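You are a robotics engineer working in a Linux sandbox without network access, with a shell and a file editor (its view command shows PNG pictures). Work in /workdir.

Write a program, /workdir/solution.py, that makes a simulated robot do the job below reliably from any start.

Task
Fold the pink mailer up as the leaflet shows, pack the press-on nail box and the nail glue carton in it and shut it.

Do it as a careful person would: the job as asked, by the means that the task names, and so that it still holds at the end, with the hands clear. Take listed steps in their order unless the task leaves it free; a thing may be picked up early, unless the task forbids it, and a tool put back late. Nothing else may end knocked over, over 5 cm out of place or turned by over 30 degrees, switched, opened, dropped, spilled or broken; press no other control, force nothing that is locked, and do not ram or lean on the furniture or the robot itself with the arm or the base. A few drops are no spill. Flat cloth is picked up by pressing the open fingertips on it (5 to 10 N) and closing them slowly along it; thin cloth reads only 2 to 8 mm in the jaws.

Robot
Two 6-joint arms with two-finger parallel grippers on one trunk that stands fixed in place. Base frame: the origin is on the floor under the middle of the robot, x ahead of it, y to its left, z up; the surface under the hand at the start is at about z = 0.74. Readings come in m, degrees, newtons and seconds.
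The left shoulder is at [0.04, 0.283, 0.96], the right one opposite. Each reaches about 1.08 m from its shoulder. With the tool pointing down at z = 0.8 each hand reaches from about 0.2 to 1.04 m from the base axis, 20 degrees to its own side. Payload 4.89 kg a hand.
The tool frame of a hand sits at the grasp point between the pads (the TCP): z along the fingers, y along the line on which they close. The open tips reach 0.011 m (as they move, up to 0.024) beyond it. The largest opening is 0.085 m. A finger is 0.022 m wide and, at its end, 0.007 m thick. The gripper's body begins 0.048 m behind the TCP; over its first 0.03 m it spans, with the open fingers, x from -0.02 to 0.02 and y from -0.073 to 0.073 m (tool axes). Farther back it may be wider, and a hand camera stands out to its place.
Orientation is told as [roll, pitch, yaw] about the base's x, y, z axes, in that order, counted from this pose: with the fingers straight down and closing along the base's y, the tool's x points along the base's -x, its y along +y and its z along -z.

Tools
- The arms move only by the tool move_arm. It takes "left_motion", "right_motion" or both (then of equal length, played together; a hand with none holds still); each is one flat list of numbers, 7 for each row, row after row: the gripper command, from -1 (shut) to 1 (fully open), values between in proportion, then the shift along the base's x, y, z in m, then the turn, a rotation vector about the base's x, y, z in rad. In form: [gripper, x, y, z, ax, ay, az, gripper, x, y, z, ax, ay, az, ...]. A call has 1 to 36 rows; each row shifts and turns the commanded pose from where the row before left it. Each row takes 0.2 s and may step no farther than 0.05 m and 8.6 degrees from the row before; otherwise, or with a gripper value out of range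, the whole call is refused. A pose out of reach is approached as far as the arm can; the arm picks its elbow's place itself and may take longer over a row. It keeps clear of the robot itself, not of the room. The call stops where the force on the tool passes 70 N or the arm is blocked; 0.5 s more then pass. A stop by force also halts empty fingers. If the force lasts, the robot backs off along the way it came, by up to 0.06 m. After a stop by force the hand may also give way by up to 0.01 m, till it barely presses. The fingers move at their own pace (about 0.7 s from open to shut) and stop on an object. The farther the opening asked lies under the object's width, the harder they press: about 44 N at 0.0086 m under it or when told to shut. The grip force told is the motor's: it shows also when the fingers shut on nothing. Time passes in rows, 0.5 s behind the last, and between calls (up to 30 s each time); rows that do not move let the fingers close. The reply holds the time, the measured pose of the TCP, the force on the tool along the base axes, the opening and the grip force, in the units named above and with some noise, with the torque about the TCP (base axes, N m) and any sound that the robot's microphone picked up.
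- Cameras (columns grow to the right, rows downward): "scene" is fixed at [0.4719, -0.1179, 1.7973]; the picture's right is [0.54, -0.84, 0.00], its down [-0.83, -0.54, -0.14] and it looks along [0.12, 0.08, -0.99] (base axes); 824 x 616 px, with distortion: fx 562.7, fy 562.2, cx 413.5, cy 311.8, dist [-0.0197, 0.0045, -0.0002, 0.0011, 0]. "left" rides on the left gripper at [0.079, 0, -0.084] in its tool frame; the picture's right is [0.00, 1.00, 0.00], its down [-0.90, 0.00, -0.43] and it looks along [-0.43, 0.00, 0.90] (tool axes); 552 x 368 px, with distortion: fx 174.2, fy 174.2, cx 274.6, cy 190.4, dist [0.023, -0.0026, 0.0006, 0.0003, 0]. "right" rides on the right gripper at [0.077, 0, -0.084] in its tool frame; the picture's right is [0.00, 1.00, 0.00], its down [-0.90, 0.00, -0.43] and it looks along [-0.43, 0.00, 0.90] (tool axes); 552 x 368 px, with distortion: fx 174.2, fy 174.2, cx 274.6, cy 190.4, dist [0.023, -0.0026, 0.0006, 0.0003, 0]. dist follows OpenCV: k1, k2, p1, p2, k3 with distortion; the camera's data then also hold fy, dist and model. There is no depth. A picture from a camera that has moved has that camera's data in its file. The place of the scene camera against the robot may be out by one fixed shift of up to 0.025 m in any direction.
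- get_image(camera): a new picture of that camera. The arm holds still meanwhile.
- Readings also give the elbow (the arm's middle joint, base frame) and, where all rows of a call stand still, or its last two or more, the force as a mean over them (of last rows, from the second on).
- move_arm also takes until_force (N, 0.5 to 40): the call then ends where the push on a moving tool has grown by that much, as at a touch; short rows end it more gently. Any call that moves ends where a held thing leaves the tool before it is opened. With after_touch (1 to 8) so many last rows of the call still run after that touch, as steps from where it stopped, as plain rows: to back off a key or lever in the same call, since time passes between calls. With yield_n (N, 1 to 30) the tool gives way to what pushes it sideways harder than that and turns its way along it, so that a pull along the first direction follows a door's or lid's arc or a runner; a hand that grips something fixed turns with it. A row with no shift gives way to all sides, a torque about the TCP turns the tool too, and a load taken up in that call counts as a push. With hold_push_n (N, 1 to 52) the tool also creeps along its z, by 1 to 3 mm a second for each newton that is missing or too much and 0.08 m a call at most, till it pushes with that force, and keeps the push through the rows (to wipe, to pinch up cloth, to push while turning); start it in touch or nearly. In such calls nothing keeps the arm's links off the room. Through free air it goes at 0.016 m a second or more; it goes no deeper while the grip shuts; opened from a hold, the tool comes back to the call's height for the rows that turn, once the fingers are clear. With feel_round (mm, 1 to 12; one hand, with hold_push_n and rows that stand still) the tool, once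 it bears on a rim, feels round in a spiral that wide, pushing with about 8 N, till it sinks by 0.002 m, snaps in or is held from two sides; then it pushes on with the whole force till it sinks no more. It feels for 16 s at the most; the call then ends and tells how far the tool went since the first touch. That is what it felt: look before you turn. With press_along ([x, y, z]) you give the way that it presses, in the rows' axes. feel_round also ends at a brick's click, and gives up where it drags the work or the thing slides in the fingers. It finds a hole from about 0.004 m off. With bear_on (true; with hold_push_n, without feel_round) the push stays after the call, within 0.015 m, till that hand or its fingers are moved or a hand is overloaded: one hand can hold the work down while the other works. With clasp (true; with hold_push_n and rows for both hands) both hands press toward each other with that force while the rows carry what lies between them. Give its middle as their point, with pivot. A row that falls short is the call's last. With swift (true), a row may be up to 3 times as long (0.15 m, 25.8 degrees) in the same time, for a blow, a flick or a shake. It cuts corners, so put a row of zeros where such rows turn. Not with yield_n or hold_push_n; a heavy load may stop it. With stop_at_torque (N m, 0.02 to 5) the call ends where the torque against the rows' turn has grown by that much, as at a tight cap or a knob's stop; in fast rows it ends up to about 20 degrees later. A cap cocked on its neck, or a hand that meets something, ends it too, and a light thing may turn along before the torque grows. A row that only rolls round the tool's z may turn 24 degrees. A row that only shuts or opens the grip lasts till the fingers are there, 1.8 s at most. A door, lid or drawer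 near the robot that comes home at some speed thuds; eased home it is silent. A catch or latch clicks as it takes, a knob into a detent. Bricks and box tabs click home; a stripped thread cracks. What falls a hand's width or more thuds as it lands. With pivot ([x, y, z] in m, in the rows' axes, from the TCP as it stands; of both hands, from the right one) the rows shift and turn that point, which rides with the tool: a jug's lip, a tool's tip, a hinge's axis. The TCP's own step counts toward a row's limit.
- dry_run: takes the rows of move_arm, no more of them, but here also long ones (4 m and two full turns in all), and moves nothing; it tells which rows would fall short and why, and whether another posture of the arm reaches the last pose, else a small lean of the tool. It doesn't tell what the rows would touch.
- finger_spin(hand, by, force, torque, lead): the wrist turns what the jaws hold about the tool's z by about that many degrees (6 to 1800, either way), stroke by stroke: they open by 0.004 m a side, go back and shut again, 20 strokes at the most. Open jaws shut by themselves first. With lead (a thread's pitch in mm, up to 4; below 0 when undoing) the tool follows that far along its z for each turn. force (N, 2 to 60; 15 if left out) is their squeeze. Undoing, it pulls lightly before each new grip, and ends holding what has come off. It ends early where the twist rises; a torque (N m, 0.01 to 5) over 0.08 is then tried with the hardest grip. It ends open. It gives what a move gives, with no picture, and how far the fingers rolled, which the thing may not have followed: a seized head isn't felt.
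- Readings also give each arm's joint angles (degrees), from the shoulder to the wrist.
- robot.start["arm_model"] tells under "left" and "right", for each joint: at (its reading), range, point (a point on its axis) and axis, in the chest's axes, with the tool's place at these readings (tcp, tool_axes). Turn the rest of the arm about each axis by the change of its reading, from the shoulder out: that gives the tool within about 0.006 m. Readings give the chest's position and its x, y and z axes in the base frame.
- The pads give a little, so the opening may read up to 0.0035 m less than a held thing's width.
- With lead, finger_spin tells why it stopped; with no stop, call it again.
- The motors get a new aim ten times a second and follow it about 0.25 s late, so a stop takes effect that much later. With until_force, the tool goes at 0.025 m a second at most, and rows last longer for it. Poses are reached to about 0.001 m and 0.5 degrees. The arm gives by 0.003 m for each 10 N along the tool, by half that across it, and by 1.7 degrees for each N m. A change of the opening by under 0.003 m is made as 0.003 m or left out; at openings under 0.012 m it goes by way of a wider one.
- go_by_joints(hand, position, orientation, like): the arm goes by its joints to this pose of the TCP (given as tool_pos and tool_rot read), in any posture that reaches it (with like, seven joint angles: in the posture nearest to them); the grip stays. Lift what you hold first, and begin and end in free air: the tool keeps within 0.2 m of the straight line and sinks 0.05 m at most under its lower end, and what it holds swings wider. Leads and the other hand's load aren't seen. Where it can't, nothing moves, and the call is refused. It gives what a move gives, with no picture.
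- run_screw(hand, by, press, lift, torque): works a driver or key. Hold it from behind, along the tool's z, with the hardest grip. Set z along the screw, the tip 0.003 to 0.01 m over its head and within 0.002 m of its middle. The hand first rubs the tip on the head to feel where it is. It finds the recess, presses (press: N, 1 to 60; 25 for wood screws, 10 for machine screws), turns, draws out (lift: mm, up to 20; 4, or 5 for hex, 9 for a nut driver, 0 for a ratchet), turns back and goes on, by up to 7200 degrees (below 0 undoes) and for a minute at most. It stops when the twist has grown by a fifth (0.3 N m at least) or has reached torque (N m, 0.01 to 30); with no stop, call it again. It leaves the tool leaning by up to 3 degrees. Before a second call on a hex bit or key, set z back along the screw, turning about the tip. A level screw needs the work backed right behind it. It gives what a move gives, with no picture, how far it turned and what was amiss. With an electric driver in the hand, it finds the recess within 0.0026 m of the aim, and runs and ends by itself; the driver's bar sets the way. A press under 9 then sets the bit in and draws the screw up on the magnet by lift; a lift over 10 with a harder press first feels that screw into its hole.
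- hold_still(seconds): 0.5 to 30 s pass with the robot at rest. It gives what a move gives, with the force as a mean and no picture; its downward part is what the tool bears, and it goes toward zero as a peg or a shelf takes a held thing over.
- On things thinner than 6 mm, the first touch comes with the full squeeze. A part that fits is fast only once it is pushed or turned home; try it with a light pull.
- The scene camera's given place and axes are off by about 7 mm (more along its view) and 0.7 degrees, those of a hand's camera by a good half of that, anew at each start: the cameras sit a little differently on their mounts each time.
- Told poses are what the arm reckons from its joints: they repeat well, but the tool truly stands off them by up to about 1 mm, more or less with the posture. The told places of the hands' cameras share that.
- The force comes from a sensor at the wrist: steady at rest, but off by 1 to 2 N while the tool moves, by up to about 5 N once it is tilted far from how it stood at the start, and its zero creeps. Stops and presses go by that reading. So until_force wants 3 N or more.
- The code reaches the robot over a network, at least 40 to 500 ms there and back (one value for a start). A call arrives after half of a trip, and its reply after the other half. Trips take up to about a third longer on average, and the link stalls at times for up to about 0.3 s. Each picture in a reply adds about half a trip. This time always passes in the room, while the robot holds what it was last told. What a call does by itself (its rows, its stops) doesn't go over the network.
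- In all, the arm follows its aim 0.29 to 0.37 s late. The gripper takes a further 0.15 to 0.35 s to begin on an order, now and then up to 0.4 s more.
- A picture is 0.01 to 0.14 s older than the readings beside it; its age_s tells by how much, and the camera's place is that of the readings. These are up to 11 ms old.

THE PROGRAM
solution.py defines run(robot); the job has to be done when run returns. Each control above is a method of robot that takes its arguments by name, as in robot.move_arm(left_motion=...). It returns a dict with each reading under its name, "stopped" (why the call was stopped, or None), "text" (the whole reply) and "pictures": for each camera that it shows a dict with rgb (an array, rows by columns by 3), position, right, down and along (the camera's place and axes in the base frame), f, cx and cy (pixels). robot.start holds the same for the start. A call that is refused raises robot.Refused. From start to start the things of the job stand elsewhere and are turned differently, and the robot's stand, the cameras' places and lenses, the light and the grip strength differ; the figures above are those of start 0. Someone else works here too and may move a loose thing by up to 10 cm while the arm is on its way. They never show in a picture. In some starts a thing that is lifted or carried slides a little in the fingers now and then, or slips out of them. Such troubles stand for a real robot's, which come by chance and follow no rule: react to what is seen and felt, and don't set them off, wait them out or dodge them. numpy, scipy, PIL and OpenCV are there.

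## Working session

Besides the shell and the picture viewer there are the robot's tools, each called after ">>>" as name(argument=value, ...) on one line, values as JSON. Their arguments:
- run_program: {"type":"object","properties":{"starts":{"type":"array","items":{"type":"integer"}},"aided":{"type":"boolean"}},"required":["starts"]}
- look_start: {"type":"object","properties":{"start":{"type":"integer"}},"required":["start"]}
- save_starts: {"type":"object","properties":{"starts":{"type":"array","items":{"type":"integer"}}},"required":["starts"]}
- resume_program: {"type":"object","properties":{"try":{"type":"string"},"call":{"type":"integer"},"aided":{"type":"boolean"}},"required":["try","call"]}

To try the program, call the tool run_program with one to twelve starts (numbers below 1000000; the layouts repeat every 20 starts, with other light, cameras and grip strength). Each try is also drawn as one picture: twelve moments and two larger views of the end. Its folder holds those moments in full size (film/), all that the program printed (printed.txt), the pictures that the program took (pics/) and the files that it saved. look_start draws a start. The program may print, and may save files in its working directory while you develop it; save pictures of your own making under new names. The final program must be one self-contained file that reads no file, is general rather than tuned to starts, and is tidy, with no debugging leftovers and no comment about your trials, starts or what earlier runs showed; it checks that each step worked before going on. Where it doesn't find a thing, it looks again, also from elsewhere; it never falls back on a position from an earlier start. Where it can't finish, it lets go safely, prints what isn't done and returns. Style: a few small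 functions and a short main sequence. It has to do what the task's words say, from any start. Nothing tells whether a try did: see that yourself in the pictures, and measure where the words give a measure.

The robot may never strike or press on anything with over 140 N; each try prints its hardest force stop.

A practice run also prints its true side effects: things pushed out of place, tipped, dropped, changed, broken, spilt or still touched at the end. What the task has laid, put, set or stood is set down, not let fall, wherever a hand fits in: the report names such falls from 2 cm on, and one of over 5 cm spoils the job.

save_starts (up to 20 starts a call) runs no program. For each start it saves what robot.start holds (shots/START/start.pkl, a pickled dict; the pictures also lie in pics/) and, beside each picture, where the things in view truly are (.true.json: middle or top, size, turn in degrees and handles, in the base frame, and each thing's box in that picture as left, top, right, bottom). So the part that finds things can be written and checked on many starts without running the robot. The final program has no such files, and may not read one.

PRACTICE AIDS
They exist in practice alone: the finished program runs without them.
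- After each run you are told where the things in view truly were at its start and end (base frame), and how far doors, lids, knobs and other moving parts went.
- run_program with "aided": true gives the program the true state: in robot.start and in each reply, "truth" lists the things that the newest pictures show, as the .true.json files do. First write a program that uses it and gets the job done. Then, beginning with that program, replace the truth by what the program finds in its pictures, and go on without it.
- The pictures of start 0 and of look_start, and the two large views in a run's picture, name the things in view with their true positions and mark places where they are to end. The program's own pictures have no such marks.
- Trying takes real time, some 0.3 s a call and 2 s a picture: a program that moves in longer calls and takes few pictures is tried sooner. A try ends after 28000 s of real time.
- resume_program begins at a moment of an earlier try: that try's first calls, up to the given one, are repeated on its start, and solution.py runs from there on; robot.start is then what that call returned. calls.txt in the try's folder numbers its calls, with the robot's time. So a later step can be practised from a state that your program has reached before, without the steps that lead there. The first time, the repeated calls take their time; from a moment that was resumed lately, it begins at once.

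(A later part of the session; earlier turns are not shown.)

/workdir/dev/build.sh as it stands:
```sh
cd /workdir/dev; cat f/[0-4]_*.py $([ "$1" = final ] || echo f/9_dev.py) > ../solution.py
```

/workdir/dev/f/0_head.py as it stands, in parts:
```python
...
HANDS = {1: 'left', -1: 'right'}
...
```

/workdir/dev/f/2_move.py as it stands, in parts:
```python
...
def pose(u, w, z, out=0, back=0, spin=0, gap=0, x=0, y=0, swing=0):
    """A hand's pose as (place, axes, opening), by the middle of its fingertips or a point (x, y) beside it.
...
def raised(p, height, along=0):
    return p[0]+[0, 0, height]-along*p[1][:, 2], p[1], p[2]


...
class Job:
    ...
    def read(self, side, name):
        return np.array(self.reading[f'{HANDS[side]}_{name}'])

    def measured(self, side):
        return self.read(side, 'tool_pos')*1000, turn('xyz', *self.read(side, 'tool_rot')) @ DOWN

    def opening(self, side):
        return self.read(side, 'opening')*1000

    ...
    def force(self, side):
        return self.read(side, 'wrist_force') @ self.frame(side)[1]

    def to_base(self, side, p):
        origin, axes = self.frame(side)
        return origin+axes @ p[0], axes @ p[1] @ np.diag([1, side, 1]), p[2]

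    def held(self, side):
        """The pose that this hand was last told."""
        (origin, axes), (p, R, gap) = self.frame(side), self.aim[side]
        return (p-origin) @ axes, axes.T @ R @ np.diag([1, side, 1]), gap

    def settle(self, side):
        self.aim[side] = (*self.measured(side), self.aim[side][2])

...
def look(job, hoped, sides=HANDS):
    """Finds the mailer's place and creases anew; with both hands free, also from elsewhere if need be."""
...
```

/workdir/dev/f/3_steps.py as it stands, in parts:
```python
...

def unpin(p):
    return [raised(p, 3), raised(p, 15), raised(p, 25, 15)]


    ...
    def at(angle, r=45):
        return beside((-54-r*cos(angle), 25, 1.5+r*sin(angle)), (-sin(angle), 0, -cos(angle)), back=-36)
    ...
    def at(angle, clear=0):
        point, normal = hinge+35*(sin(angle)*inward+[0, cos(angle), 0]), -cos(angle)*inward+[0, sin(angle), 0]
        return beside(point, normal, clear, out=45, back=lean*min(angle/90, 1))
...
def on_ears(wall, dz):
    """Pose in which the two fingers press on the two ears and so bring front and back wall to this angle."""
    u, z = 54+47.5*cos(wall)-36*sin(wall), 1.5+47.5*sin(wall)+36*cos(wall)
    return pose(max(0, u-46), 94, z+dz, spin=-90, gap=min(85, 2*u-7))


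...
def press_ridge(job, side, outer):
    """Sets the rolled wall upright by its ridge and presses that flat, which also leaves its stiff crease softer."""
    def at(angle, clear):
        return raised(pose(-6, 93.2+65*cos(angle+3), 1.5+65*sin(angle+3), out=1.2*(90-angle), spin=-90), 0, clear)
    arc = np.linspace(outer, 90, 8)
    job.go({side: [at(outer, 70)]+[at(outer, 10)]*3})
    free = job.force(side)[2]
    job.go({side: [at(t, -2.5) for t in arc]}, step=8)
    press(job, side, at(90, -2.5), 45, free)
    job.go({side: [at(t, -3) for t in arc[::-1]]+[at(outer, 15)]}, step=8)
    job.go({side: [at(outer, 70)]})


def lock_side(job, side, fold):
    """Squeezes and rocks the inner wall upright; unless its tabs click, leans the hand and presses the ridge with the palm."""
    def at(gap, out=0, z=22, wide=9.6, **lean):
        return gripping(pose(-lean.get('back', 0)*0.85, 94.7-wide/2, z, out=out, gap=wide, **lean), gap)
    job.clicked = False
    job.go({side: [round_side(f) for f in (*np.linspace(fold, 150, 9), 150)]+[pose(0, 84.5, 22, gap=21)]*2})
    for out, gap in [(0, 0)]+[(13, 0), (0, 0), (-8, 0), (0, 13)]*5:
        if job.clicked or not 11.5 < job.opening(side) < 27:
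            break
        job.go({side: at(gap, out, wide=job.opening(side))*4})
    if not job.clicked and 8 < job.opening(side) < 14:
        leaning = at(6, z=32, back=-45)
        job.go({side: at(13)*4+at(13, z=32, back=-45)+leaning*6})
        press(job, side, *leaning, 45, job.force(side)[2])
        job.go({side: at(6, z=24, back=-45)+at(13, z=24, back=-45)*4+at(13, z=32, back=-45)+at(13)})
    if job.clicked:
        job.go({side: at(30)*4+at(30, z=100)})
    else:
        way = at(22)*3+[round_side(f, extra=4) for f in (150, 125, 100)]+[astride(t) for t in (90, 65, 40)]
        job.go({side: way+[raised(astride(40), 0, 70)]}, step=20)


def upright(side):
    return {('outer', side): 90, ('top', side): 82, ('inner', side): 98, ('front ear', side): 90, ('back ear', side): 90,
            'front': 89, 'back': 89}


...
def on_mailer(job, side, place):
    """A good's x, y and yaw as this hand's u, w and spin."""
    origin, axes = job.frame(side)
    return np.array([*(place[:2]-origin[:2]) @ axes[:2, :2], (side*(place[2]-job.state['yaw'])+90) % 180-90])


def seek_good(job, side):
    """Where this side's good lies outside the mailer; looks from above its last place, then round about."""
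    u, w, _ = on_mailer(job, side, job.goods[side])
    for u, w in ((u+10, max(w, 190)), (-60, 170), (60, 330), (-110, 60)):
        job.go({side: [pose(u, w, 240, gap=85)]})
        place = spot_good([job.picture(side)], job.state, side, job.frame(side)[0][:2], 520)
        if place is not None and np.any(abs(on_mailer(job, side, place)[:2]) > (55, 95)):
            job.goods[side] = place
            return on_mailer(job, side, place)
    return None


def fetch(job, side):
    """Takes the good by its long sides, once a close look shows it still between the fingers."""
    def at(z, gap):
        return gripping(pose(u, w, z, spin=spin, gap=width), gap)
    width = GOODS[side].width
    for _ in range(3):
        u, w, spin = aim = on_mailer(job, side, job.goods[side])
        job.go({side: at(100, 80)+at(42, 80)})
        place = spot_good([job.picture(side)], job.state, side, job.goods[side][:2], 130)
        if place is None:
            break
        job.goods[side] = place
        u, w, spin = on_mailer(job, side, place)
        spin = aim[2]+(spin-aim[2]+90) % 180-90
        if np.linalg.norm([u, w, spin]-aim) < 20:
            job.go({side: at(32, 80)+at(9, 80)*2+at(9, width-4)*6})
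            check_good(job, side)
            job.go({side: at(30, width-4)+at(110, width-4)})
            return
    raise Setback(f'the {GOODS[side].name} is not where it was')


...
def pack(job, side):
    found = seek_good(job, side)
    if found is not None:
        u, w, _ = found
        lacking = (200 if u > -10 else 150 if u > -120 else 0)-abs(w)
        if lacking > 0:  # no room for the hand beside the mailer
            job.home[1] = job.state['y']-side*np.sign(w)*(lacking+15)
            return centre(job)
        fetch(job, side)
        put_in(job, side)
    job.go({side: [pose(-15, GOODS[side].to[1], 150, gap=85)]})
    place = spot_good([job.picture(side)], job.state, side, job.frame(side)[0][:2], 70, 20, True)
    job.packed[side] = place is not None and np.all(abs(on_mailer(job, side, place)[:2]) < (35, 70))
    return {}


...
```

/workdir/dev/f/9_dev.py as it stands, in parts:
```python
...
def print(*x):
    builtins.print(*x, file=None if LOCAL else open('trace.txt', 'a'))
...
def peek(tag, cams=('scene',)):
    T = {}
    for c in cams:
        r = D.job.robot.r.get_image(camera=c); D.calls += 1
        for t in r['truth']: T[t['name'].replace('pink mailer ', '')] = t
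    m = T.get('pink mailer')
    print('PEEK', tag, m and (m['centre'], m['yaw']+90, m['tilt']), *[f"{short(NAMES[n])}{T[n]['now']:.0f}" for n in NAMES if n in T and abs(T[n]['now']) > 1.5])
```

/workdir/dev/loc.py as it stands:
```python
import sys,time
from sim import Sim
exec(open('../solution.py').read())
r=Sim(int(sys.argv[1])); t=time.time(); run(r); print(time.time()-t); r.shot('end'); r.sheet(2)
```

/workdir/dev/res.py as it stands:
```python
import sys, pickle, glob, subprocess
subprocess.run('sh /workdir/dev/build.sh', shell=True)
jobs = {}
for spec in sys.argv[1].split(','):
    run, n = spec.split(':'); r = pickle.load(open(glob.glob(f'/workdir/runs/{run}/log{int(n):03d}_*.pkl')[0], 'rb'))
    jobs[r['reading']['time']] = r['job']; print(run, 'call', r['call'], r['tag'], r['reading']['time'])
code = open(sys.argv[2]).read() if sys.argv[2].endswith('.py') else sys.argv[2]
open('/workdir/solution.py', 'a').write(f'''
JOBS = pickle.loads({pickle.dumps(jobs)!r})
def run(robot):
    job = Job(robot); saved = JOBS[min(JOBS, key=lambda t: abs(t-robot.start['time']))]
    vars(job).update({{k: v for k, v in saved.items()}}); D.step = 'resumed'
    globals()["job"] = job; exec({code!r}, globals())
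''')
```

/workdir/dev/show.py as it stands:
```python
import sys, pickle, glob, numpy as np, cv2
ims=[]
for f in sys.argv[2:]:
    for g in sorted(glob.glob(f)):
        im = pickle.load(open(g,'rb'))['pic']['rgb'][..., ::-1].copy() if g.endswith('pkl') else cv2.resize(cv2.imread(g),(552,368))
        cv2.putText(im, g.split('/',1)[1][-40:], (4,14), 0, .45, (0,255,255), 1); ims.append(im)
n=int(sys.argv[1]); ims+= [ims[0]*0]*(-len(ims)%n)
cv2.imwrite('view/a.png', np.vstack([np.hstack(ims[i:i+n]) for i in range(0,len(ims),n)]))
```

```bash
cd /workdir; sed -i 's/press(job, side, \*leaning, 45,/press(job, side, *leaning, 52,/' dev/f/3_steps.py
cat > /tmp/r.py <<'E'
side=-1
for s in HANDS: job.settle(s)
job.aim[1]=job.to_base(1, on_ears(90,-7)); job.aim[-1]=(*job.aim[-1][:2], 0)
_p=press
def press(job,side,*a):
    peek('pre',('scene','right')); _p(job,side,*a); peek('pressed',('scene','left')); print(job.force(side).round(), job.held(side)[0].round(), (job.measured(side)[0]-job.aim[side][0]).round(1))
_go=job.go
def go(*a,**k):
    job.go=_go
job.go=go
lock_side(job,side,90)
print('clicked', job.clicked)
job.go({-side: [raised(on_ears(90, 0), z) for z in (3, 15, 60)]})
look(job, upright(side) if job.clicked else {('outer', side): 52, ('top', side): 38, ('inner', side): 70})
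E
python3 dev/res.py 035_start20:20 /tmp/r.py; grep -n "^10[789] \|^110 " runs/035_start20/calls.txt | cut -c1-150
```

```text
035_start20 call 100 roll_side-1 205.6
107:107 248.1 s move_arm
108:108 248.9 s move_arm
109:109 250.8 s move_arm
110:110 252.7 s move_arm
```

>>> resume_program(try="035_start20", call=109, aided=true)

```text
start 20: the program crashed; ended at 274 s after 15 calls; force stops 0; side effects: none; picture: runs/036_start20/film.png
truly, at the start (base frame, m): pink mailer middle [0.596, -0.043, 0.741], turned -95.0 degrees; press-on nail box middle [0.676, 0.312, 0.748], turned 112.0 degrees; pink mailer inside top [0.6, -0.044, 0.743], turned -95.0 degrees; nail glue carton middle [0.676, -0.412, 0.748], turned -113.0 degrees; pink mailer right inner wall middle [0.581, -0.231, 0.741], turned to 0.0 degrees (shut 90.0, open 0.0); pink mailer right wall top middle [0.583, -0.199, 0.741], turned to 0.0 degrees (shut 90.0, open 0.0); pink mailer right outer wall middle [0.586, -0.166, 0.741], turned to -0.0 degrees (shut 90.0, open 0.0); pink mailer right back ear middle [0.668, -0.163, 0.741], turned to 0.0 degrees (shut 90.0, open 0.0); pink mailer right front ear middle [0.505, -0.15, 0.741], turned to -0.0 degrees (shut 90.0, open 0.0); pink mailer right lid wing middle [0.753, -0.16, 0.741], turned to 0.0 degrees (shut 90.0, open 0.0); pink mailer left inner wall middle [0.611, 0.144, 0.741], turned to 0.0 degrees (shut 90.0, open 0.0); pink mailer left wall top middle [0.608, 0.112, 0.741], turned to 0.0 degrees (shut 90.0, open 0.0); pink mailer left front ear middle [0.523, 0.076, 0.741], turned to -0.0 degrees (shut 90.0, open 0.0); pink mailer left outer wall middle [0.606, 0.079, 0.741], turned to -0.0 degrees (shut 90.0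, open 0.0); pink mailer back wall middle [0.679, -0.05, 0.741], turned to -0.0 degrees (shut 90.0, open 0.0); pink mailer front wall middle [0.513, -0.037, 0.741], turned to 0.0 degrees (shut 90.0, open 0.0)
truly, at the end (base frame, m): pink mailer middle [0.531, -0.038, 0.741], turned -89.0 degrees; press-on nail box middle [0.676, 0.312, 0.748], turned 112.0 degrees; pink mailer inside top [0.535, -0.038, 0.743], turned -89.0 degrees; nail glue carton middle [0.676, -0.412, 0.748], turned -113.0 degrees; pink mailer tuck flap middle [0.591, -0.037, 0.931], turned to 1.2 degrees (shut 90.0, open 0.0); pink mailer left lid wing middle [0.588, 0.067, 0.853], turned to -1.5 degrees (shut 90.0, open 0.0); pink mailer right lid wing middle [0.589, -0.14, 0.853], turned to 0.1 degrees (shut 90.0, open 0.0); pink mailer right wall top middle [0.532, -0.128, 0.801], turned to 87.8 degrees (shut 90.0, open 0.0); pink mailer lid middle [0.588, -0.037, 0.853], turned to -1.5 degrees (shut 90.0, open 0.0); pink mailer left front ear middle [0.5, 0.056, 0.769], turned to 80.2 degrees (shut 90.0, open 0.0); pink mailer right outer wall middle [0.532, -0.131, 0.771], turned to 89.5 degrees (shut 90.0, open 0.0); pink mailer right inner wall middle [0.532, -0.124, 0.772], turned to 91.5 degrees (shut 90.0, open 0.0); pink mailer left back ear middle [0.561, 0.057, 0.77], turned to 78.8 degrees (shut 90.0, open 0.0); pink mailer front wall middle [0.477, -0.038, 0.771], turned to 90.5 degrees (shut 90.0, open 0.0); pink mailer left outer wall middle [0.53, 0.085, 0.742], turned to 0.6 degrees (shut 90.0, open 0.0); pink mailer left wall top middle [0.529, 0.118, 0.742], turned to 1.1 degrees (shut 90.0, open 0.0)
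truly, parts that move: pink mailer right inner wall turns from 90 (shut) to 0 (open) degrees: 0 at the start, 0 to 118.2 on the way, 91.5 at the end; pink mailer right wall top turns from 90 (shut) to 0 (open) degrees: 0 at the start, 0 to 87.8 on the way, 87.8 at the end; pink mailer right outer wall turns from 90 (shut) to 0 (open) degrees: -0 at the start, -0 to 90.4 on the way, 89.5 at the end; pink mailer right back ear turns from 90 (shut) to 0 (open) degrees: 0 at the start, 0 to 90 on the way, 89.8 at the end; pink mailer right front ear turns from 90 (shut) to 0 (open) degrees: -0 at the start, -0 to 89.9 on the way, 89.5 at the end; pink mailer right lid wing turns from 90 (shut) to 0 (open) degrees: 0 at the start, 0 to 0.1 on the way, 0.1 at the end; pink mailer left inner wall turns from 90 (shut) to 0 (open) degrees: 0 at the start, 0 to 1.3 on the way, 1.2 at the end; pink mailer left wall top turns from 90 (shut) to 0 (open) degrees: 0 at the start, 0 to 2.1 on the way, 1.1 at the end
1][:2], 0)\n_p=press\ndef press(job,side,*a):\n    peek('pre',('scene','right')); _p(job,side,*a); peek('pressed',('scene','left')); print(job.force(side).round(), job.held(side)[0].round(), (job.measured(side)[0]-job.aim[side][0]).round(1))\n_go=job.go\ndef go(*a,**k):\n    job.go=_go\njob.go=go\nlock_side(job,side,90)\nprint('clicked', job.clicked)\njob.go({-side: [raised(on_ears(90, 0), z) for z in (3, 15, 60)]})\nlook(job, upright(side) if job.clicked else {('outer', side): 52, ('top', side): 38, ('inner', side): 70})\n", globals())
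                            ~~~~^^^^^^^^^^^^^^^^^^^^^^^^^^^^^^^^^^^^^^^^^^^^^^^^^^^^^^^^^^^^^^^^^^^^^^^^^^^^^^^^^^^^^^^^^^^^^^^^^^^^^^^^^^^^^^^^^^^^^^^^^^^^^^^^^^^^^^^^^^^^^^^^^^^^^^^^^^^^^^^^^^^^^^^^^^^^^^^^^^^^^^^^^^^^^^^^^^^^^^^^^^^^^^^^^^^^^^^^^^^^^^^^^^^^^^^^^^^^^^^^^^^^^^^^^^^^^^^^^^^^^^^^^^^^^^^^^^^^^^^^^^^^^^^^^^^^^^^^^^^^^^^^^^^^^^^^^^^^^^^^^^^^^^^^^^^^^^^^^^^^^^^^^^^^^^^^^^^^^^^^^^^^^^^^^^^^^^^^^^^^^^^^^^^^^^^^^^^^^^^^^^^^^^^^^^^^^^^^^^^^^^^^^^^^^^^^^^^^^^^^^^^^^^^^^^^^^^^^^^^^^^^^^^^^^^^^^^^^^^^^^^^^^^^^^^^^^^^^^^^^^^^^^^^^^^^^^^^^^^^^^^^^^^^^^^^^^^^^^^^^^^^^^^^^^^^^^^^^^^^^^^^^^^^^^^^^^^^^^^^^^^^^^^^^^^^^^^^^^^^^^^^^^^^^^^^^^^^^^^^^^^^^^^^^^^^^^^^^^^^^^^^^^^^^^^
  File "<string>", line 14, in <module>
  File "solution.py", line 1038, in g
    r = f(*a, **k)
  File "solution.py", line 420, in look
    views = views_from(job, OBLIQUE, sides)
  File "solution.py", line 396, in views_from
    return [job.picture(s) for s in sides]
            ~~~~~~~~~~~^^^
  File "solution.py", line 377, in picture
    reply = self.robot.get_image(camera=HANDS[side])
  File "solution.py", line 1025, in get_image
    if not LOCAL: pickle.dump(dict(tag=D.step, cam=camera, pic=r['pictures'][camera], truth=r.get('truth'), state=dict(j.state), call=D.calls, job={k: v for k, v in vars(j).items() if k not in ('robot', 'reading')},
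                  ~~~~~~~~~~~^^^^^^^^^^^^^^^^^^^^^^^^^^^^^^^^^^^^^^^^^^^^^^^^^^^^^^^^^^^^^^^^^^^^^^^^^^^^^^^^^^^^^^^^^^^^^^^^^^^^^^^^^^^^^^^^^^^^^^^^^^^^^^^^^^^^^^^^^^^^^^^^^^^^^^^^^^^^^^^^^^^^^^^^^^^^^^^^^^^^^^^^^^
                                   reading={k: v for k, v in j.reading.items() if k != 'pictures'}), open(f'log{D.n:03d}_{D.step}_{camera}.pkl', 'wb'))
                                   ^^^^^^^^^^^^^^^^^^^^^^^^^^^^^^^^^^^^^^^^^^^^^^^^^^^^^^^^^^^^^^^^^^^^^^^^^^^^^^^^^^^^^^^^^^^^^^^^^^^^^^^^^^^^^^^^^^^^
_pickle.PicklingError: Can't pickle <class '<run_path>.Job'>: import of module '<run_path>' failed
```

```bash
cd /workdir; cut -c1-220 runs/036_start20/trace.txt; ls runs/036_start20/pics; python3 dev/show.py 2 'runs/036_start20/pics/*11[0-9]*.png' 2>&1 | tail -1
```

```text
1 lock_side:692 t255.5 | F[0,1,12] o30.4 g1 | F[-2,3,1] o10.1 g19
PEEK pre ([0.53, -0.04, 0.742], 3.0, 0) B90 lFE81 lBE80 lW-4 rFE90 rBE90 rO90 rT61 rI118
4 press:446 t257.8 | F[0,0,12] o30.4 g0 | F[-2,7,26] o10.5 g19
5 press:446 t259.9 | F[0,0,12] o30.4 g0 | F[-2,7,30] o10.5 g12
6 press:446 t261.4 | F[0,0,11] o30.4 g0 | F[-2,6,46] o10.5 g12
7 press:446 t262.4 | F[0,0,12] o30.4 g0 | F[0,5,48] o10.9 g14 heard: click, click
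8 press:446 t263.5 | F[-1,0,12] o30.4 g0 | F[0,5,49] o10.9 g14
PEEK pressed ([0.53, -0.04, 0.741], 3.0, 0) F91 B90 lFE81 lBE80 lW-4 rFE90 rBE90 rO90 rT87 rI93
[-0.  5. 49.] [21. 90. 15.] [-1.5  2.2 18.4]
11 lock_side:694 t266.8 | F[-1,0,12] o30.4 g0 | F[0,1,0] o13.3 g0
12 lock_side:696 t269.5 | F[0,0,11] o30.4 g0 | F[0,0,0] o30.0 g0
clicked True
13 <module>:13 t271.4 | F[0,0,0] o29.3 g0 | F[0,1,0] o30.0 g0
14 views_from:393 t273.5 | F[0,1,-1] o85.0 g0 | F[0,1,0] o85.0 g0
141_scene.json
141_scene.png
142_right.json
142_right.png
148_scene.json
148_scene.png
149_left.json
149_left.png
154_left.json
154_left.png
IndexError: list index out of range
```

```bash
cd /workdir; python3 - <<'E'
p='dev/f/3_steps.py'; s=open(p).read()
def rep(a,b):
    global s
    assert s.count(a)==1, a
    s=s.replace(a,b)
a=s.index('def press(job'); b=s.index('def unpin')
s=s[:a]+'''def press(job, side, force, free):
    """Goes down till the hand presses with about this force more than it read when free."""
    for _ in range(6):
        missing = force-(job.force(side)[2]-free)
        if missing < 4:
            break
        job.go({side: [raised(job.held(side), -0.3*missing)]*2}, step=3)


def pin(job, side, p, force=32):
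    job.go({side: [raised(p, 12, 15)]+[raised(p, 3)]*3})
    free = job.force(side)[2]
    job.go({side: [raised(p, -0.3*force)]*2}, step=3)
    press(job, side, force, free)


'''+s[b:]
rep("press(job, side, at(90, -2.5), 45, free)", "press(job, side, 45, free)")
rep('''"""Squeezes and rocks the inner wall upright; unless its tabs click, leans the hand and presses the ridge with the palm."""''',
    '''"""Squeezes and rocks the inner wall upright, then leans the hand so that its palm presses the tabs home."""''')
a=s.index('    if not job.clicked and 8 <'); b=s.index('    if job.clicked:\n        job.go({side: at(30)')
s=s[:a]+'''    if job.clicked or 8 < job.opening(side) < 15:
        job.go({side: at(13)*4+at(13, z=26, back=-45)+at(6, z=26, back=-45)*6})
        free = job.force(side)[2]
        press(job, side, 38, free)
        if not job.clicked:
            press(job, side, 58, free)
        job.go({side: at(6, z=20, back=-45)+at(13, z=20, back=-45)*4+at(13, z=28, back=-45)+at(13)}, step=15)
'''+s[b:]
rep("('top', side): 82, ('inner', side): 98", "('top', side): 88, ('inner', side): 92")
rep('''    for _ in range(3):
        u, w, spin = aim''','''    for height in (42, 55, 75, 100):
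        u, w, spin = aim''')
rep("at(100, 80)+at(42, 80)", "at(100, 80)+at(height, 80)")
rep('''        if place is None:
            break
        job.goods[side] = place
        u, w, spin = on''','''        if place is None:
            continue
        job.goods[side] = place
        u, w, spin = on''')
rep("np.all(abs(on_mailer(job, side, place)[:2]) < (35, 70))", "in_tray(job, side, place)")
rep("np.any(abs(on_mailer(job, side, place)[:2]) > (55, 95))", "not in_tray(job, side, place)")
rep('''def seek_good(''','''def in_tray(job, side, place):
    return np.all(abs(on_mailer(job, side, place)[:2]) < (50, 85))


def seek_good(''')
open(p,'w').write(s)
E
sh dev/build.sh; cd dev; time python3 loc.py 18 2>&1 | grep -v '^  good' | tail -32 | cut -c1-140
```

```text
 edge 6.9 17N
raise_front c30 p8 t47 455,-39,32 q0.99 [+0.2 -0.2 -0.0] F50
raise_back. c40 p9 t68 426,-64,-23 q0.99 [-0.8 -0.5 +0.1]
raise_back c50 p11 t88 427,-63,-22 q0.98 [+0.1 -0.2 +0.0] B61
centre c57 p13 t100 491,-66,-0 q0.99 [+0.1 -0.1 -0.0]
bend_front c67 p15 t118 491,-66,-0 q0.98 [+0.0 -0.1 -0.1] F64
fold_ears1 c77 p17 t142 492,-66,-0 q0.97 [+0.1 -0.1 -0.0] lFE81/85 lBE78
fold_ears-1 c87 p19 t166 493,-66,-0 q0.97 [-0.0 -0.1 -0.1] rFE81/85 rBE78
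   [sim 175.5] contact right inner wall / right_fola 1.2 N
roll_side-1. c96 p20 t185 494,-66,-0 q0.98 [-0.0 -0.3 -0.0] rO41
   [sim 188.4] contact left_cpla / lid 0.3 N
   [sim 188.6] contact left lid wing / left_cpla 0.5 N
   [sim 206.2] right tabs click
   [sim 209.6] contact right outer wall / right_knkb 10.4 N
roll_side-1 c113 p22 t223 CLICK 497,-65,-3 q0.97 [-0.7 -0.1 -0.1] F87 B86 rFE91 rBE90 rO88 rT89 rI92
   [sim 238.0] contact left front ear / left_knkb 3.1 N
   [sim 241.8] contact left inner wall / left_cplb 4.7 N
   [sim 260.0] left tabs click
   [sim 267.4] contact left wall top / left_palm 5.6 N
roll_side1 c135 p24 t277 CLICK 496,-65,-3 q0.96 [-0.8 +0.0 -0.2] lFE91 lBE90 lO88 lT89/93 lI92/86
   [sim 284.5] contact right_knkb / tuck flap 0.4 N
lean_lid c141 p26 t292 496,-65,-4 q0.98 [-0.8 +0.1 -0.2] L-9
pack-1 c157 p32 t314 496,-65,-4 q0.97 [-0.8 +0.1 -0.2]
pack1 c173 p38 t340 496,-65,-4 q0.97 [-0.7 +0.2 -0.1]
fold_wing1 c181 p40 t358 497,-66,-4 q0.97 [-0.8 -0.1 -0.2] lW86/94
fold_wing-1 c189 p42 t375 497,-65,-4 q0.99 [-0.8 +0.0 -0.2] rW87/94
   [sim 379.1] left wrist near singular [ -3.  33.   0. 126. 130.  14.  60.]
   [sim 394.1] right arm near trunk
shut. c199 p43 t400 497,-65,-4 q0.96 [-0.8 +0.1 -0.2] L10 tuck58
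shut c208 p45 t421 497,-65,-4 q0.98 [-0.7 +0.2 -0.1] L98/92 tuck88
The mailer is folded, packed and shut.
120.06530690193176
real	2m0.872s
user	1m59.811s
sys	0m0.198s
```

```bash
cd /workdir; sh dev/build.sh
cat > dev/sum.sh <<'E'
# sh dev/sum.sh RUN : one line per start
for r in /workdir/runs/$1_start*; do t=$r/trace.txt
echo ${r##*/} $(grep -vE '^[0-9]+ ' $t | grep -E '^[a-zG]' | awk '{print $1}' | tr '\n' ' ' | sed 's/raise_front/RF/g; s/raise_back/RB/g; s/fold_ears/E/g; s/roll_side/S/g; s/fold_wing/W/g; s/bend_front/BF/g; s/survey//; s/ RB\. RB centre BF E-*1 E-*1 / .. /; s/lean_lid pack-1 pack1 W1 W-1 shut\. shut/OK/') '|' $(grep -E '^ (prise)' $t | awk '{print substr($2,1,1)}') '|' $(grep click $t | awk '{print $2}') '|' short $(grep -c SHORT $t) thud $(grep -c THUD $t) $(grep -E '^  good.*span70' $t | sed 's/.*s[0-9.]* \[/[/; s/err.*z/z/; s/\.0//g; s/ tilt0//; s/, /,/g') $(grep -oE ' q[0-9.]+' $t | sort | head -1); done
E
```

```text
(no output)
```

>>> run_program(starts=[37,13,39,21,22,23,26,30,32,34,35,44], aided=true)

```text
start 37: the program ran to its end; ended at 533 s after 224 calls; force stops 0; side effects: none; picture: runs/037_start37/film.png
truly, at the start (base frame, m): pink mailer middle [0.61, 0.026, 0.741], turned -111.0 degrees; press-on nail box middle [0.643, 0.384, 0.748], turned -108.0 degrees; pink mailer inside top [0.614, 0.025, 0.743], turned -111.0 degrees; nail glue carton middle [0.668, -0.264, 0.748], turned 91.0 degrees; pink mailer right inner wall middle [0.543, -0.149, 0.741], turned to 0.0 degrees (shut 90.0, open 0.0); pink mailer right wall top middle [0.554, -0.119, 0.741], turned to 0.0 degrees (shut 90.0, open 0.0); pink mailer right back ear middle [0.646, -0.109, 0.741], turned to 0.0 degrees (shut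 90.0, open 0.0); pink mailer right outer wall middle [0.566, -0.088, 0.741], turned to -0.0 degrees (shut 90.0, open 0.0); pink mailer right lid wing middle [0.728, -0.13, 0.741], turned to 0.0 degrees (shut 90.0, open 0.0); pink mailer right front ear middle [0.493, -0.05, 0.741], turned to -0.0 degrees (shut 90.0, open 0.0); pink mailer left front ear middle [0.574, 0.162, 0.741], turned to -0.0 degrees (shut 90.0, open 0.0); pink mailer left inner wall middle [0.677, 0.202, 0.741], turned to 0.0 degrees (shut 90.0, open 0.0); pink mailer back wall middle [0.688, -0.003, 0.741], turned to -0.0 degrees (shut 90.0, open 0.0); pink mailer left wall top middle [0.666, 0.172, 0.741], turned to 0.0 degrees (shut 90.0, open 0.0); pink mailer left outer wall middle [0.654, 0.141, 0.741], turned to -0.0 degrees (shut 90.0, open 0.0); pink mailer lid middle [0.764, -0.033, 0.741], turned to -0.0 degrees (shut 90.0, open 0.0)
truly, at the end (base frame, m): pink mailer right wall top middle [0.562, -0.029, 0.801], turned to 83.3 degrees (shut 90.0, open 0.0); pink mailer left wall top middle [0.561, 0.151, 0.801], turned to 86.5 degrees (shut 90.0, open 0.0); pink mailer left lid wing middle [0.562, 0.143, 0.777], turned to 91.2 degrees (shut 90.0, open 0.0); pink mailer right lid wing middle [0.563, -0.021, 0.777], turned to 91.1 degrees (shut 90.0, open 0.0); pink mailer right inner wall middle [0.562, -0.025, 0.772], turned to 96.0 degrees (shut 90.0, open 0.0); pink mailer left inner wall middle [0.561, 0.147, 0.772], turned to 92.8 degrees (shut 90.0, open 0.0); pink mailer left outer wall middle [0.561, 0.154, 0.771], turned to 89.5 degrees (shut 90.0, open 0.0); pink mailer right outer wall middle [0.562, -0.033, 0.771], turned to 89.6 degrees (shut 90.0, open 0.0); pink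 mailer lid middle [0.562, 0.061, 0.798], turned to 91.3 degrees (shut 90.0, open 0.0); pink mailer front wall middle [0.507, 0.061, 0.771], turned to 89.3 degrees (shut 90.0, open 0.0); pink mailer tuck flap middle [0.51, 0.061, 0.77], turned to 88.2 degrees (shut 90.0, open 0.0); pink mailer back wall middle [0.615, 0.061, 0.771], turned to 91.1 degrees (shut 90.0, open 0.0)
truly, parts that move: pink mailer right inner wall turns from 90 (shut) to 0 (open) degrees: 0 at the start, 0 to 109.6 on the way, 96 at the end; pink mailer right wall top turns from 90 (shut) to 0 (open) degrees: 0 at the start, 0 to 96.1 on the way, 83.3 at the end; pink mailer right back ear turns from 90 (shut) to 0 (open) degrees: 0 at the start, 0 to 89.8 on the way, 89.5 at the end; pink mailer right outer wall turns from 90 (shut) to 0 (open) degrees: -0 at the start, -0 to 90.3 on the way, 89.6 at the end; pink mailer right lid wing turns from 90 (shut) to 0 (open) degrees: 0 at the start, -1.8 to 172 on the way, 91.1 at the end; pink mailer right front ear turns from 90 (shut) to 0 (open) degrees: -0 at the start, -0 to 89.8 on the way, 89.5 at the end; pink mailer left front ear turns from 90 (shut) to 0 (open) degrees: -0 at the start, -0 to 89.5 on the way, 89.5 at the end; pink mailer left inner wall turns from 90 (shut) to 0 (open) degrees: 0 at the start, 0 to 107.7 on the way, 92.8 at the end

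start 13: the program ran to its end; ended at 587 s after 243 calls; force stops 0; side effects: none; picture: runs/037_start13/film.png
truly, at the start (base frame, m): pink mailer middle [0.558, -0.01, 0.741], turned -73.0 degrees; press-on nail box middle [0.574, 0.34, 0.748], turned -151.0 degrees; pink mailer inside top [0.562, -0.009, 0.743], turned -73.0 degrees; nail glue carton middle [0.637, -0.345, 0.748], turned 73.0 degrees; pink mailer right inner wall middle [0.614, -0.19, 0.741], turned to 0.0 degrees (shut 90.0, open 0.0); pink mailer left lid wing middle [0.687, 0.138, 0.741], turned to 0.0 degrees (shut 90.0, open 0.0); pink mailer right wall top middle [0.604, -0.159, 0.741], turned to 0.0 degrees (shut 90.0, open 0.0); pink mailer right outer wall middle [0.595, -0.128, 0.741], turned to -0.0 degrees (shut 90.0, open 0.0); pink mailer right back ear middle [0.67, -0.094, 0.741], turned to 0.0 degrees (shut 90.0, open 0.0); pink mailer left back ear middle [0.604, 0.123, 0.741], turned to 0.0 degrees (shut 90.0, open 0.0); pink mailer right lid wing middle [0.748, -0.06, 0.741], turned to 0.0 degrees (shut 90.0, open 0.0); pink mailer right front ear middle [0.513, -0.143, 0.741], turned to -0.0 degrees (shut 90.0, open 0.0); pink mailer left inner wall middle [0.503, 0.17, 0.741], turned to 0.0 degrees (shut 90.0, open 0.0); pink mailer left wall top middle [0.513, 0.139, 0.741], turned to 0.0 degrees (shut 90.0, open 0.0); pink mailer left outer wall middle [0.522, 0.108, 0.741], turned to -0.0 degrees (shut 90.0, open 0.0); pink mailer lid middle [0.717, 0.039, 0.741], turned to -0.0 degrees (shut 90.0, open 0.0)
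truly, at the end (base frame, m): pink mailer left wall top middle [0.506, 0.1, 0.801], turned to 81.3 degrees (shut 90.0, open 0.0); pink mailer right wall top middle [0.512, -0.08, 0.801], turned to 80.7 degrees (shut 90.0, open 0.0); pink mailer left lid wing middle [0.507, 0.092, 0.777], turned to 90.9 degrees (shut 90.0, open 0.0); pink mailer right lid wing middle [0.512, -0.071, 0.777], turned to 91.1 degrees (shut 90.0, open 0.0); pink mailer left inner wall middle [0.506, 0.096, 0.773], turned to 97.9 degrees (shut 90.0, open 0.0); pink mailer left outer wall middle [0.506, 0.104, 0.771], turned to 89.6 degrees (shut 90.0, open 0.0); pink mailer right inner wall middle [0.511, -0.076, 0.773], turned to 98.6 degrees (shut 90.0, open 0.0); pink mailer right outer wall middle [0.512, -0.083, 0.771], turned to 89.6 degrees (shut 90.0, open 0.0); pink mailer lid middle [0.509, 0.01, 0.798], turned to 91.3 degrees (shut 90.0, open 0.0); pink mailer front wall middle [0.454, 0.008, 0.771], turned to 89.2 degrees (shut 90.0, open 0.0); pink mailer tuck flap middle [0.457, 0.008, 0.77], turned to 88.3 degrees (shut 90.0, open 0.0); pink mailer back wall middle [0.562, 0.012, 0.771], turned to 91.2 degrees (shut 90.0, open 0.0)
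truly, parts that move: pink mailer right inner wall turns from 90 (shut) to 0 (open) degrees: 0 at the start, 0 to 110.6 on the way, 98.6 at the end; pink mailer left lid wing turns from 90 (shut) to 0 (open) degrees: 0 at the start, -1.5 to 172 on the way, 90.9 at the end; pink mailer right wall top turns from 90 (shut) to 0 (open) degrees: 0 at the start, 0 to 96.7 on the way, 80.7 at the end; pink mailer right outer wall turns from 90 (shut) to 0 (open) degrees: -0 at the start, -0 to 90.4 on the way, 89.6 at the end; pink mailer right back ear turns from 90 (shut) to 0 (open) degrees: 0 at the start, 0 to 90 on the way, 90 at the end; pink mailer left back ear turns from 90 (shut) to 0 (open) degrees: 0 at the start, 0 to 90 on the way, 89.5 at the end; pink mailer right lid wing turns from 90 (shut) to 0 (open) degrees: 0 at the start, -2.8 to 172 on the way, 91.1 at the end; pink mailer right front ear turns from 90 (shut) to 0 (open) degrees: -0 at the start, -0 to 90 on the way, 89.5 at the end

start 39: the program ran to its end; ended at 676 s after 268 calls; force stops 0; side effects: none; picture: runs/037_start39/film.png
truly, at the start (base frame, m): pink mailer middle [0.512, -0.145, 0.741], turned -102.0 degrees; press-on nail box middle [0.543, 0.294, 0.748], turned 94.0 degrees; pink mailer inside top [0.516, -0.146, 0.743], turned -102.0 degrees; nail glue carton middle [0.578, -0.366, 0.748], turned -103.0 degrees; pink mailer right inner wall middle [0.473, -0.329, 0.741], turned to 0.0 degrees (shut 90.0, open 0.0); pink mailer left inner wall middle [0.551, 0.039, 0.741], turned to 0.0 degrees (shut 90.0, open 0.0); pink mailer right back ear middle [0.569, -0.273, 0.741], turned to 0.0 degrees (shut 90.0, open 0.0); pink mailer left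 wall top middle [0.545, 0.008, 0.741], turned to 0.0 degrees (shut 90.0, open 0.0); pink mailer right lid wing middle [0.653, -0.281, 0.741], turned to 0.0 degrees (shut 90.0, open 0.0); pink mailer right wall top middle [0.48, -0.297, 0.741], turned to 0.0 degrees (shut 90.0, open 0.0); pink mailer left outer wall middle [0.538, -0.025, 0.741], turned to -0.0 degrees (shut 90.0, open 0.0); pink mailer right outer wall middle [0.487, -0.265, 0.741], turned to -0.0 degrees (shut 90.0, open 0.0); pink mailer left front ear middle [0.456, -0.017, 0.741], turned to -0.0 degrees (shut 90.0, open 0.0); pink mailer left back ear middle [0.616, -0.051, 0.741], turned to 0.0 degrees (shut 90.0, open 0.0); pink mailer left lid wing middle [0.696, -0.078, 0.741], turned to 0.0 degrees (shut 90.0, open 0.0); pink mailer right front ear middle [0.408, -0.239, 0.741], turned to -0.0 degrees (shut 90.0, open 0.0)
truly, at the end (base frame, m): pink mailer left wall top middle [0.492, 0.076, 0.8], turned to 93.0 degrees (shut 90.0, open 0.0); pink mailer right wall top middle [0.49, -0.104, 0.8], turned to 93.5 degrees (shut 90.0, open 0.0); pink mailer left lid wing middle [0.493, 0.067, 0.777], turned to 91.6 degrees (shut 90.0, open 0.0); pink mailer left outer wall middle [0.492, 0.079, 0.771], turned to 89.5 degrees (shut 90.0, open 0.0); pink mailer left inner wall middle [0.492, 0.072, 0.771], turned to 86.3 degrees (shut 90.0, open 0.0); pink mailer right lid wing middle [0.491, -0.096, 0.777], turned to 91.4 degrees (shut 90.0, open 0.0); pink mailer lid middle [0.492, -0.014, 0.798], turned to 91.4 degrees (shut 90.0, open 0.0); pink mailer right outer wall middle [0.49, -0.108, 0.771], turned to 89.5 degrees (shut 90.0, open 0.0); pink mailer right inner wall middle [0.49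, -0.1, 0.771], turned to 85.7 degrees (shut 90.0, open 0.0); pink mailer front wall middle [0.437, -0.014, 0.771], turned to 89.3 degrees (shut 90.0, open 0.0); pink mailer tuck flap middle [0.44, -0.014, 0.77], turned to 88.2 degrees (shut 90.0, open 0.0); pink mailer back wall middle [0.545, -0.014, 0.771], turned to 91.1 degrees (shut 90.0, open 0.0)
truly, parts that move: pink mailer right inner wall turns from 90 (shut) to 0 (open) degrees: 0 at the start, 0 to 115.6 on the way, 85.7 at the end; pink mailer left inner wall turns from 90 (shut) to 0 (open) degrees: 0 at the start, 0 to 108.5 on the way, 86.3 at the end; pink mailer right back ear turns from 90 (shut) to 0 (open) degrees: 0 at the start, 0 to 94.3 on the way, 89.5 at the end; pink mailer left wall top turns from 90 (shut) to 0 (open) degrees: 0 at the start, 0 to 99.4 on the way, 93 at the end; pink mailer right lid wing turns from 90 (shut) to 0 (open) degrees: 0 at the start, 0 to 172 on the way, 91.4 at the end; pink mailer right wall top turns from 90 (shut) to 0 (open) degrees: 0 at the start, 0 to 94.9 on the way, 93.5 at the end; pink mailer left outer wall turns from 90 (shut) to 0 (open) degrees: -0 at the start, -0 to 90.6 on the way, 89.5 at the end; pink mailer right outer wall turns from 90 (shut) to 0 (open) degrees: -0 at the start, -0.1 to 90.3 on the way, 89.5 at the end

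start 21: the program ran to its end; ended at 551 s after 245 calls; force stops 0; side effects: none; picture: runs/037_start21/film.png
truly, at the start (base frame, m): pink mailer middle [0.506, -0.013, 0.741], turned -122.0 degrees; press-on nail box middle [0.533, 0.261, 0.748], turned -61.0 degrees; pink mailer inside top [0.509, -0.015, 0.743], turned -122.0 degrees; nail glue carton middle [0.573, -0.377, 0.748], turned 63.0 degrees; pink mailer left inner wall middle [0.604, 0.147, 0.741], turned to 0.0 degrees (shut 90.0, open 0.0); pink mailer left wall top middle [0.587, 0.119, 0.741], turned to 0.0 degrees (shut 90.0, open 0.0); pink mailer left outer wall middle [0.57, 0.092, 0.741], turned to -0.0 degrees (shut 90.0, open 0.0); pink mailer left back ear middle [0.635, 0.04, 0.741], turned to 0.0 degrees (shut 90.0, open 0.0); pink mailer right lid wing middle [0.593, -0.188, 0.741], turned to 0.0 degrees (shut 90.0, open 0.0); pink mailer left front ear middle [0.495, 0.127, 0.741], turned to -0.0 degrees (shut 90.0, open 0.0); pink mailer left lid wing middle [0.701, -0.012, 0.741], turned to 0.0 degrees (shut 90.0, open 0.0); pink mailer tuck flap middle [0.713, -0.141, 0.741], turned to -0.0 degrees (shut 90.0, open 0.0); leaflet middle [0.917, -0.165, 0.873], turned -100.0 degrees; pink mailer right back ear middle [0.516, -0.153, 0.741], turned to 0.0 degrees (shut 90.0, open 0.0); pink mailer lid middle [0.647, -0.1, 0.741], turned to -0.0 degrees (shut 90.0, open 0.0); pink mailer back wall middle [0.577, -0.057, 0.741], turned to -0.0 degrees (shut 90.0, open 0.0)
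truly, at the end (base frame, m): pink mailer left wall top middle [0.496, 0.041, 0.8], turned to 94.9 degrees (shut 90.0, open 0.0); pink mailer right wall top middle [0.496, -0.14, 0.8], turned to 91.8 degrees (shut 90.0, open 0.0); pink mailer left lid wing middle [0.497, 0.032, 0.777], turned to 90.8 degrees (shut 90.0, open 0.0); pink mailer right lid wing middle [0.497, -0.131, 0.777], turned to 90.7 degrees (shut 90.0, open 0.0); pink mailer left outer wall middle [0.496, 0.044, 0.771], turned to 89.6 degrees (shut 90.0, open 0.0); pink mailer left inner wall middle [0.496, 0.038, 0.771], turned to 85.4 degrees (shut 90.0, open 0.0); pink mailer right outer wall middle [0.496, -0.143, 0.771], turned to 89.5 degrees (shut 90.0, open 0.0); pink mailer right inner wall middle [0.496, -0.136, 0.771], turned to 87.5 degrees (shut 90.0, open 0.0); pink mailer lid middle [0.496, -0.049, 0.798], turned to 91.3 degrees (shut 90.0, open 0.0); pink mailer front wall middle [0.442, -0.049, 0.771], turned to 89.2 degrees (shut 90.0, open 0.0); pink mailer tuck flap middle [0.445, -0.049, 0.77], turned to 88.3 degrees (shut 90.0, open 0.0); pink mailer back wall middle [0.549, -0.049, 0.771], turned to 91.2 degrees (shut 90.0, open 0.0)
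truly, parts that move: pink mailer left inner wall turns from 90 (shut) to 0 (open) degrees: 0 at the start, 0 to 109.1 on the way, 85.4 at the end; pink mailer left wall top turns from 90 (shut) to 0 (open) degrees: 0 at the start, 0 to 99 on the way, 94.9 at the end; pink mailer left outer wall turns from 90 (shut) to 0 (open) degrees: -0 at the start, -0 to 90.3 on the way, 89.6 at the end; pink mailer left back ear turns from 90 (shut) to 0 (open) degrees: 0 at the start, 0 to 89.8 on the way, 89.5 at the end; pink mailer right lid wing turns from 90 (shut) to 0 (open) degrees: 0 at the start, 0 to 172 on the way, 90.7 at the end; pink mailer left front ear turns from 90 (shut) to 0 (open) degrees: -0 at the start, -0 to 89.8 on the way, 89.5 at the end; pink mailer left lid wing turns from 90 (shut) to 0 (open) degrees: 0 at the start, -2.2 to 172 on the way, 90.8 at the end; pink mailer tuck flap turns from 90 (shut) to 0 (open) degrees: -0 at the start, -1.7 to 113.3 on the way, 88.3 at the end

start 22: the program ran to its end; ended at 548 s after 224 calls; force stops 0; side effects: none; picture: runs/037_start22/film.png
truly, at the start (base frame, m): pink mailer middle [0.451, -0.05, 0.741], turned -92.0 degrees; press-on nail box middle [0.53, 0.334, 0.748], turned 118.0 degrees; pink mailer inside top [0.455, -0.05, 0.743], turned -92.0 degrees; nail glue carton middle [0.519, -0.338, 0.748], turned 156.0 degrees; pink mailer left inner wall middle [0.458, 0.138, 0.741], turned to 0.0 degrees (shut 90.0, open 0.0); pink mailer left wall top middle [0.457, 0.106, 0.741], turned to 0.0 degrees (shut 90.0, open 0.0); pink mailer left outer wall middle [0.455, 0.073, 0.741], turned to -0.0 degrees (shut 90.0, open 0.0); pink mailer left back ear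 middle [0.537, 0.061, 0.741], turned to 0.0 degrees (shut 90.0, open 0.0); pink mailer left lid wing middle [0.621, 0.048, 0.741], turned to 0.0 degrees (shut 90.0, open 0.0); pink mailer left front ear middle [0.373, 0.066, 0.741], turned to -0.0 degrees (shut 90.0, open 0.0); pink mailer right lid wing middle [0.614, -0.159, 0.741], turned to 0.0 degrees (shut 90.0, open 0.0); pink mailer right back ear middle [0.53, -0.166, 0.741], turned to 0.0 degrees (shut 90.0, open 0.0); pink mailer right inner wall middle [0.445, -0.238, 0.741], turned to 0.0 degrees (shut 90.0, open 0.0); pink mailer back wall middle [0.535, -0.053, 0.741], turned to -0.0 degrees (shut 90.0, open 0.0); pink mailer right wall top middle [0.446, -0.206, 0.741], turned to 0.0 degrees (shut 90.0, open 0.0); pink mailer lid middle [0.617, -0.056, 0.741], turned to -0.0 degrees (shut 90.0, open 0.0)
truly, at the end (base frame, m): pink mailer left wall top middle [0.504, 0.094, 0.801], turned to 88.5 degrees (shut 90.0, open 0.0); pink mailer right wall top middle [0.504, -0.087, 0.8], turned to 90.6 degrees (shut 90.0, open 0.0); pink mailer left lid wing middle [0.505, 0.085, 0.777], turned to 92.2 degrees (shut 90.0, open 0.0); pink mailer right lid wing middle [0.505, -0.078, 0.777], turned to 91.9 degrees (shut 90.0, open 0.0); pink mailer left outer wall middle [0.504, 0.097, 0.771], turned to 89.5 degrees (shut 90.0, open 0.0); pink mailer left inner wall middle [0.504, 0.09, 0.772], turned to 90.8 degrees (shut 90.0, open 0.0); pink mailer right outer wall middle [0.504, -0.09, 0.771], turned to 89.5 degrees (shut 90.0, open 0.0); pink mailer right inner wall middle [0.504, -0.083, 0.771], turned to 88.7 degrees (shut 90.0, open 0.0); pink mailer lid middle [0.505, 0.003, 0.798], turned to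 91.3 degrees (shut 90.0, open 0.0); pink mailer front wall middle [0.45, 0.004, 0.771], turned to 89.2 degrees (shut 90.0, open 0.0); pink mailer tuck flap middle [0.453, 0.004, 0.77], turned to 88.2 degrees (shut 90.0, open 0.0); pink mailer back wall middle [0.558, 0.003, 0.771], turned to 91.2 degrees (shut 90.0, open 0.0); leaflet middle [0.868, -0.035, 0.873], turned -97.0 degrees
truly, parts that move: pink mailer left inner wall turns from 90 (shut) to 0 (open) degrees: 0 at the start, 0 to 114.5 on the way, 90.8 at the end; pink mailer left wall top turns from 90 (shut) to 0 (open) degrees: 0 at the start, 0 to 98.9 on the way, 88.5 at the end; pink mailer left outer wall turns from 90 (shut) to 0 (open) degrees: -0 at the start, -0 to 90.6 on the way, 89.5 at the end; pink mailer left back ear turns from 90 (shut) to 0 (open) degrees: 0 at the start, 0 to 93.8 on the way, 89.5 at the end; pink mailer left lid wing turns from 90 (shut) to 0 (open) degrees: 0 at the start, 0 to 172 on the way, 92.2 at the end; pink mailer left front ear turns from 90 (shut) to 0 (open) degrees: -0 at the start, -0 to 93.4 on the way, 89.5 at the end; pink mailer right lid wing turns from 90 (shut) to 0 (open) degrees: 0 at the start, -1.6 to 172 on the way, 91.9 at the end; pink mailer right back ear turns from 90 (shut) to 0 (open) degrees: 0 at the start, 0 to 93.4 on the way, 89.5 at the end

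start 23: the program ran to its end; ended at 586 s after 227 calls; force stops 0; side effects: none; picture: runs/037_start23/film.png
truly, at the start (base frame, m): pink mailer middle [0.555, -0.053, 0.741], turned -91.0 degrees; press-on nail box middle [0.632, 0.285, 0.748], turned -138.0 degrees; pink mailer inside top [0.559, -0.053, 0.743], turned -91.0 degrees; nail glue carton middle [0.606, -0.356, 0.748], turned 172.0 degrees; pink mailer right inner wall middle [0.551, -0.241, 0.741], turned to 0.0 degrees (shut 90.0, open 0.0); pink mailer right wall top middle [0.552, -0.209, 0.741], turned to 0.0 degrees (shut 90.0, open 0.0); pink mailer right outer wall middle [0.553, -0.176, 0.741], turned to -0.0 degrees (shut 90.0, open 0.0); pink mailer right front ear middle [0.471, -0.165, 0.741], turned to -0.0 degrees (shut 90.0, open 0.0); pink mailer right back ear middle [0.635, -0.168, 0.741], turned to 0.0 degrees (shut 90.0, open 0.0); pink mailer left inner wall middle [0.559, 0.135, 0.741], turned to 0.0 degrees (shut 90.0, open 0.0); pink mailer left wall top middle [0.558, 0.103, 0.741], turned to 0.0 degrees (shut 90.0, open 0.0); pink mailer left outer wall middle [0.558, 0.07, 0.741], turned to -0.0 degrees (shut 90.0, open 0.0); pink mailer left front ear middle [0.475, 0.063, 0.741], turned to -0.0 degrees (shut 90.0, open 0.0); pink mailer right lid wing middle [0.719, -0.16, 0.741], turned to 0.0 degrees (shut 90.0, open 0.0); pink mailer left back ear middle [0.64, 0.059, 0.741], turned to 0.0 degrees (shut 90.0, open 0.0); pink mailer front wall middle [0.472, -0.051, 0.741], turned to 0.0 degrees (shut 90.0, open 0.0)
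truly, at the end (base frame, m): pink mailer right wall top middle [0.503, -0.118, 0.801], turned to 85.6 degrees (shut 90.0, open 0.0); pink mailer left wall top middle [0.514, 0.062, 0.8], turned to 93.6 degrees (shut 90.0, open 0.0); pink mailer right lid wing middle [0.504, -0.109, 0.777], turned to 92.2 degrees (shut 90.0, open 0.0); pink mailer left lid wing middle [0.515, 0.053, 0.777], turned to 92.0 degrees (shut 90.0, open 0.0); pink mailer right outer wall middle [0.503, -0.121, 0.771], turned to 89.5 degrees (shut 90.0, open 0.0); pink mailer right inner wall middle [0.503, -0.114, 0.772], turned to 93.6 degrees (shut 90.0, open 0.0); pink mailer left outer wall middle [0.514, 0.066, 0.771], turned to 89.5 degrees (shut 90.0, open 0.0); pink mailer left inner wall middle [0.514, 0.059, 0.771], turned to 85.7 degrees (shut 90.0, open 0.0); pink mailer lid middle [0.509, -0.028, 0.798], turned to 91.3 degrees (shut 90.0, open 0.0); pink mailer front wall middle [0.454, -0.024, 0.771], turned to 89.2 degrees (shut 90.0, open 0.0); pink mailer tuck flap middle [0.457, -0.024, 0.77], turned to 88.2 degrees (shut 90.0, open 0.0); pink mailer back wall middle [0.562, -0.031, 0.771], turned to 91.2 degrees (shut 90.0, open 0.0)
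truly, parts that move: pink mailer right inner wall turns from 90 (shut) to 0 (open) degrees: 0 at the start, 0 to 106.4 on the way, 93.6 at the end; pink mailer right wall top turns from 90 (shut) to 0 (open) degrees: 0 at the start, 0 to 95.7 on the way, 85.6 at the end; pink mailer right outer wall turns from 90 (shut) to 0 (open) degrees: -0 at the start, -0 to 90.4 on the way, 89.5 at the end; pink mailer right front ear turns from 90 (shut) to 0 (open) degrees: -0 at the start, -0 to 90 on the way, 89.5 at the end; pink mailer right back ear turns from 90 (shut) to 0 (open) degrees: 0 at the start, 0 to 90 on the way, 89.5 at the end; pink mailer left inner wall turns from 90 (shut) to 0 (open) degrees: 0 at the start, 0 to 109.6 on the way, 85.7 at the end; pink mailer left wall top turns from 90 (shut) to 0 (open) degrees: 0 at the start, 0 to 99 on the way, 93.6 at the end; pink mailer left outer wall turns from 90 (shut) to 0 (open) degrees: -0 at the start, -0 to 90.4 on the way, 89.5 at the end

start 26: the program ran to its end; ended at 739 s after 286 calls; force stops 0; side effects: none; picture: runs/037_start26/film.png
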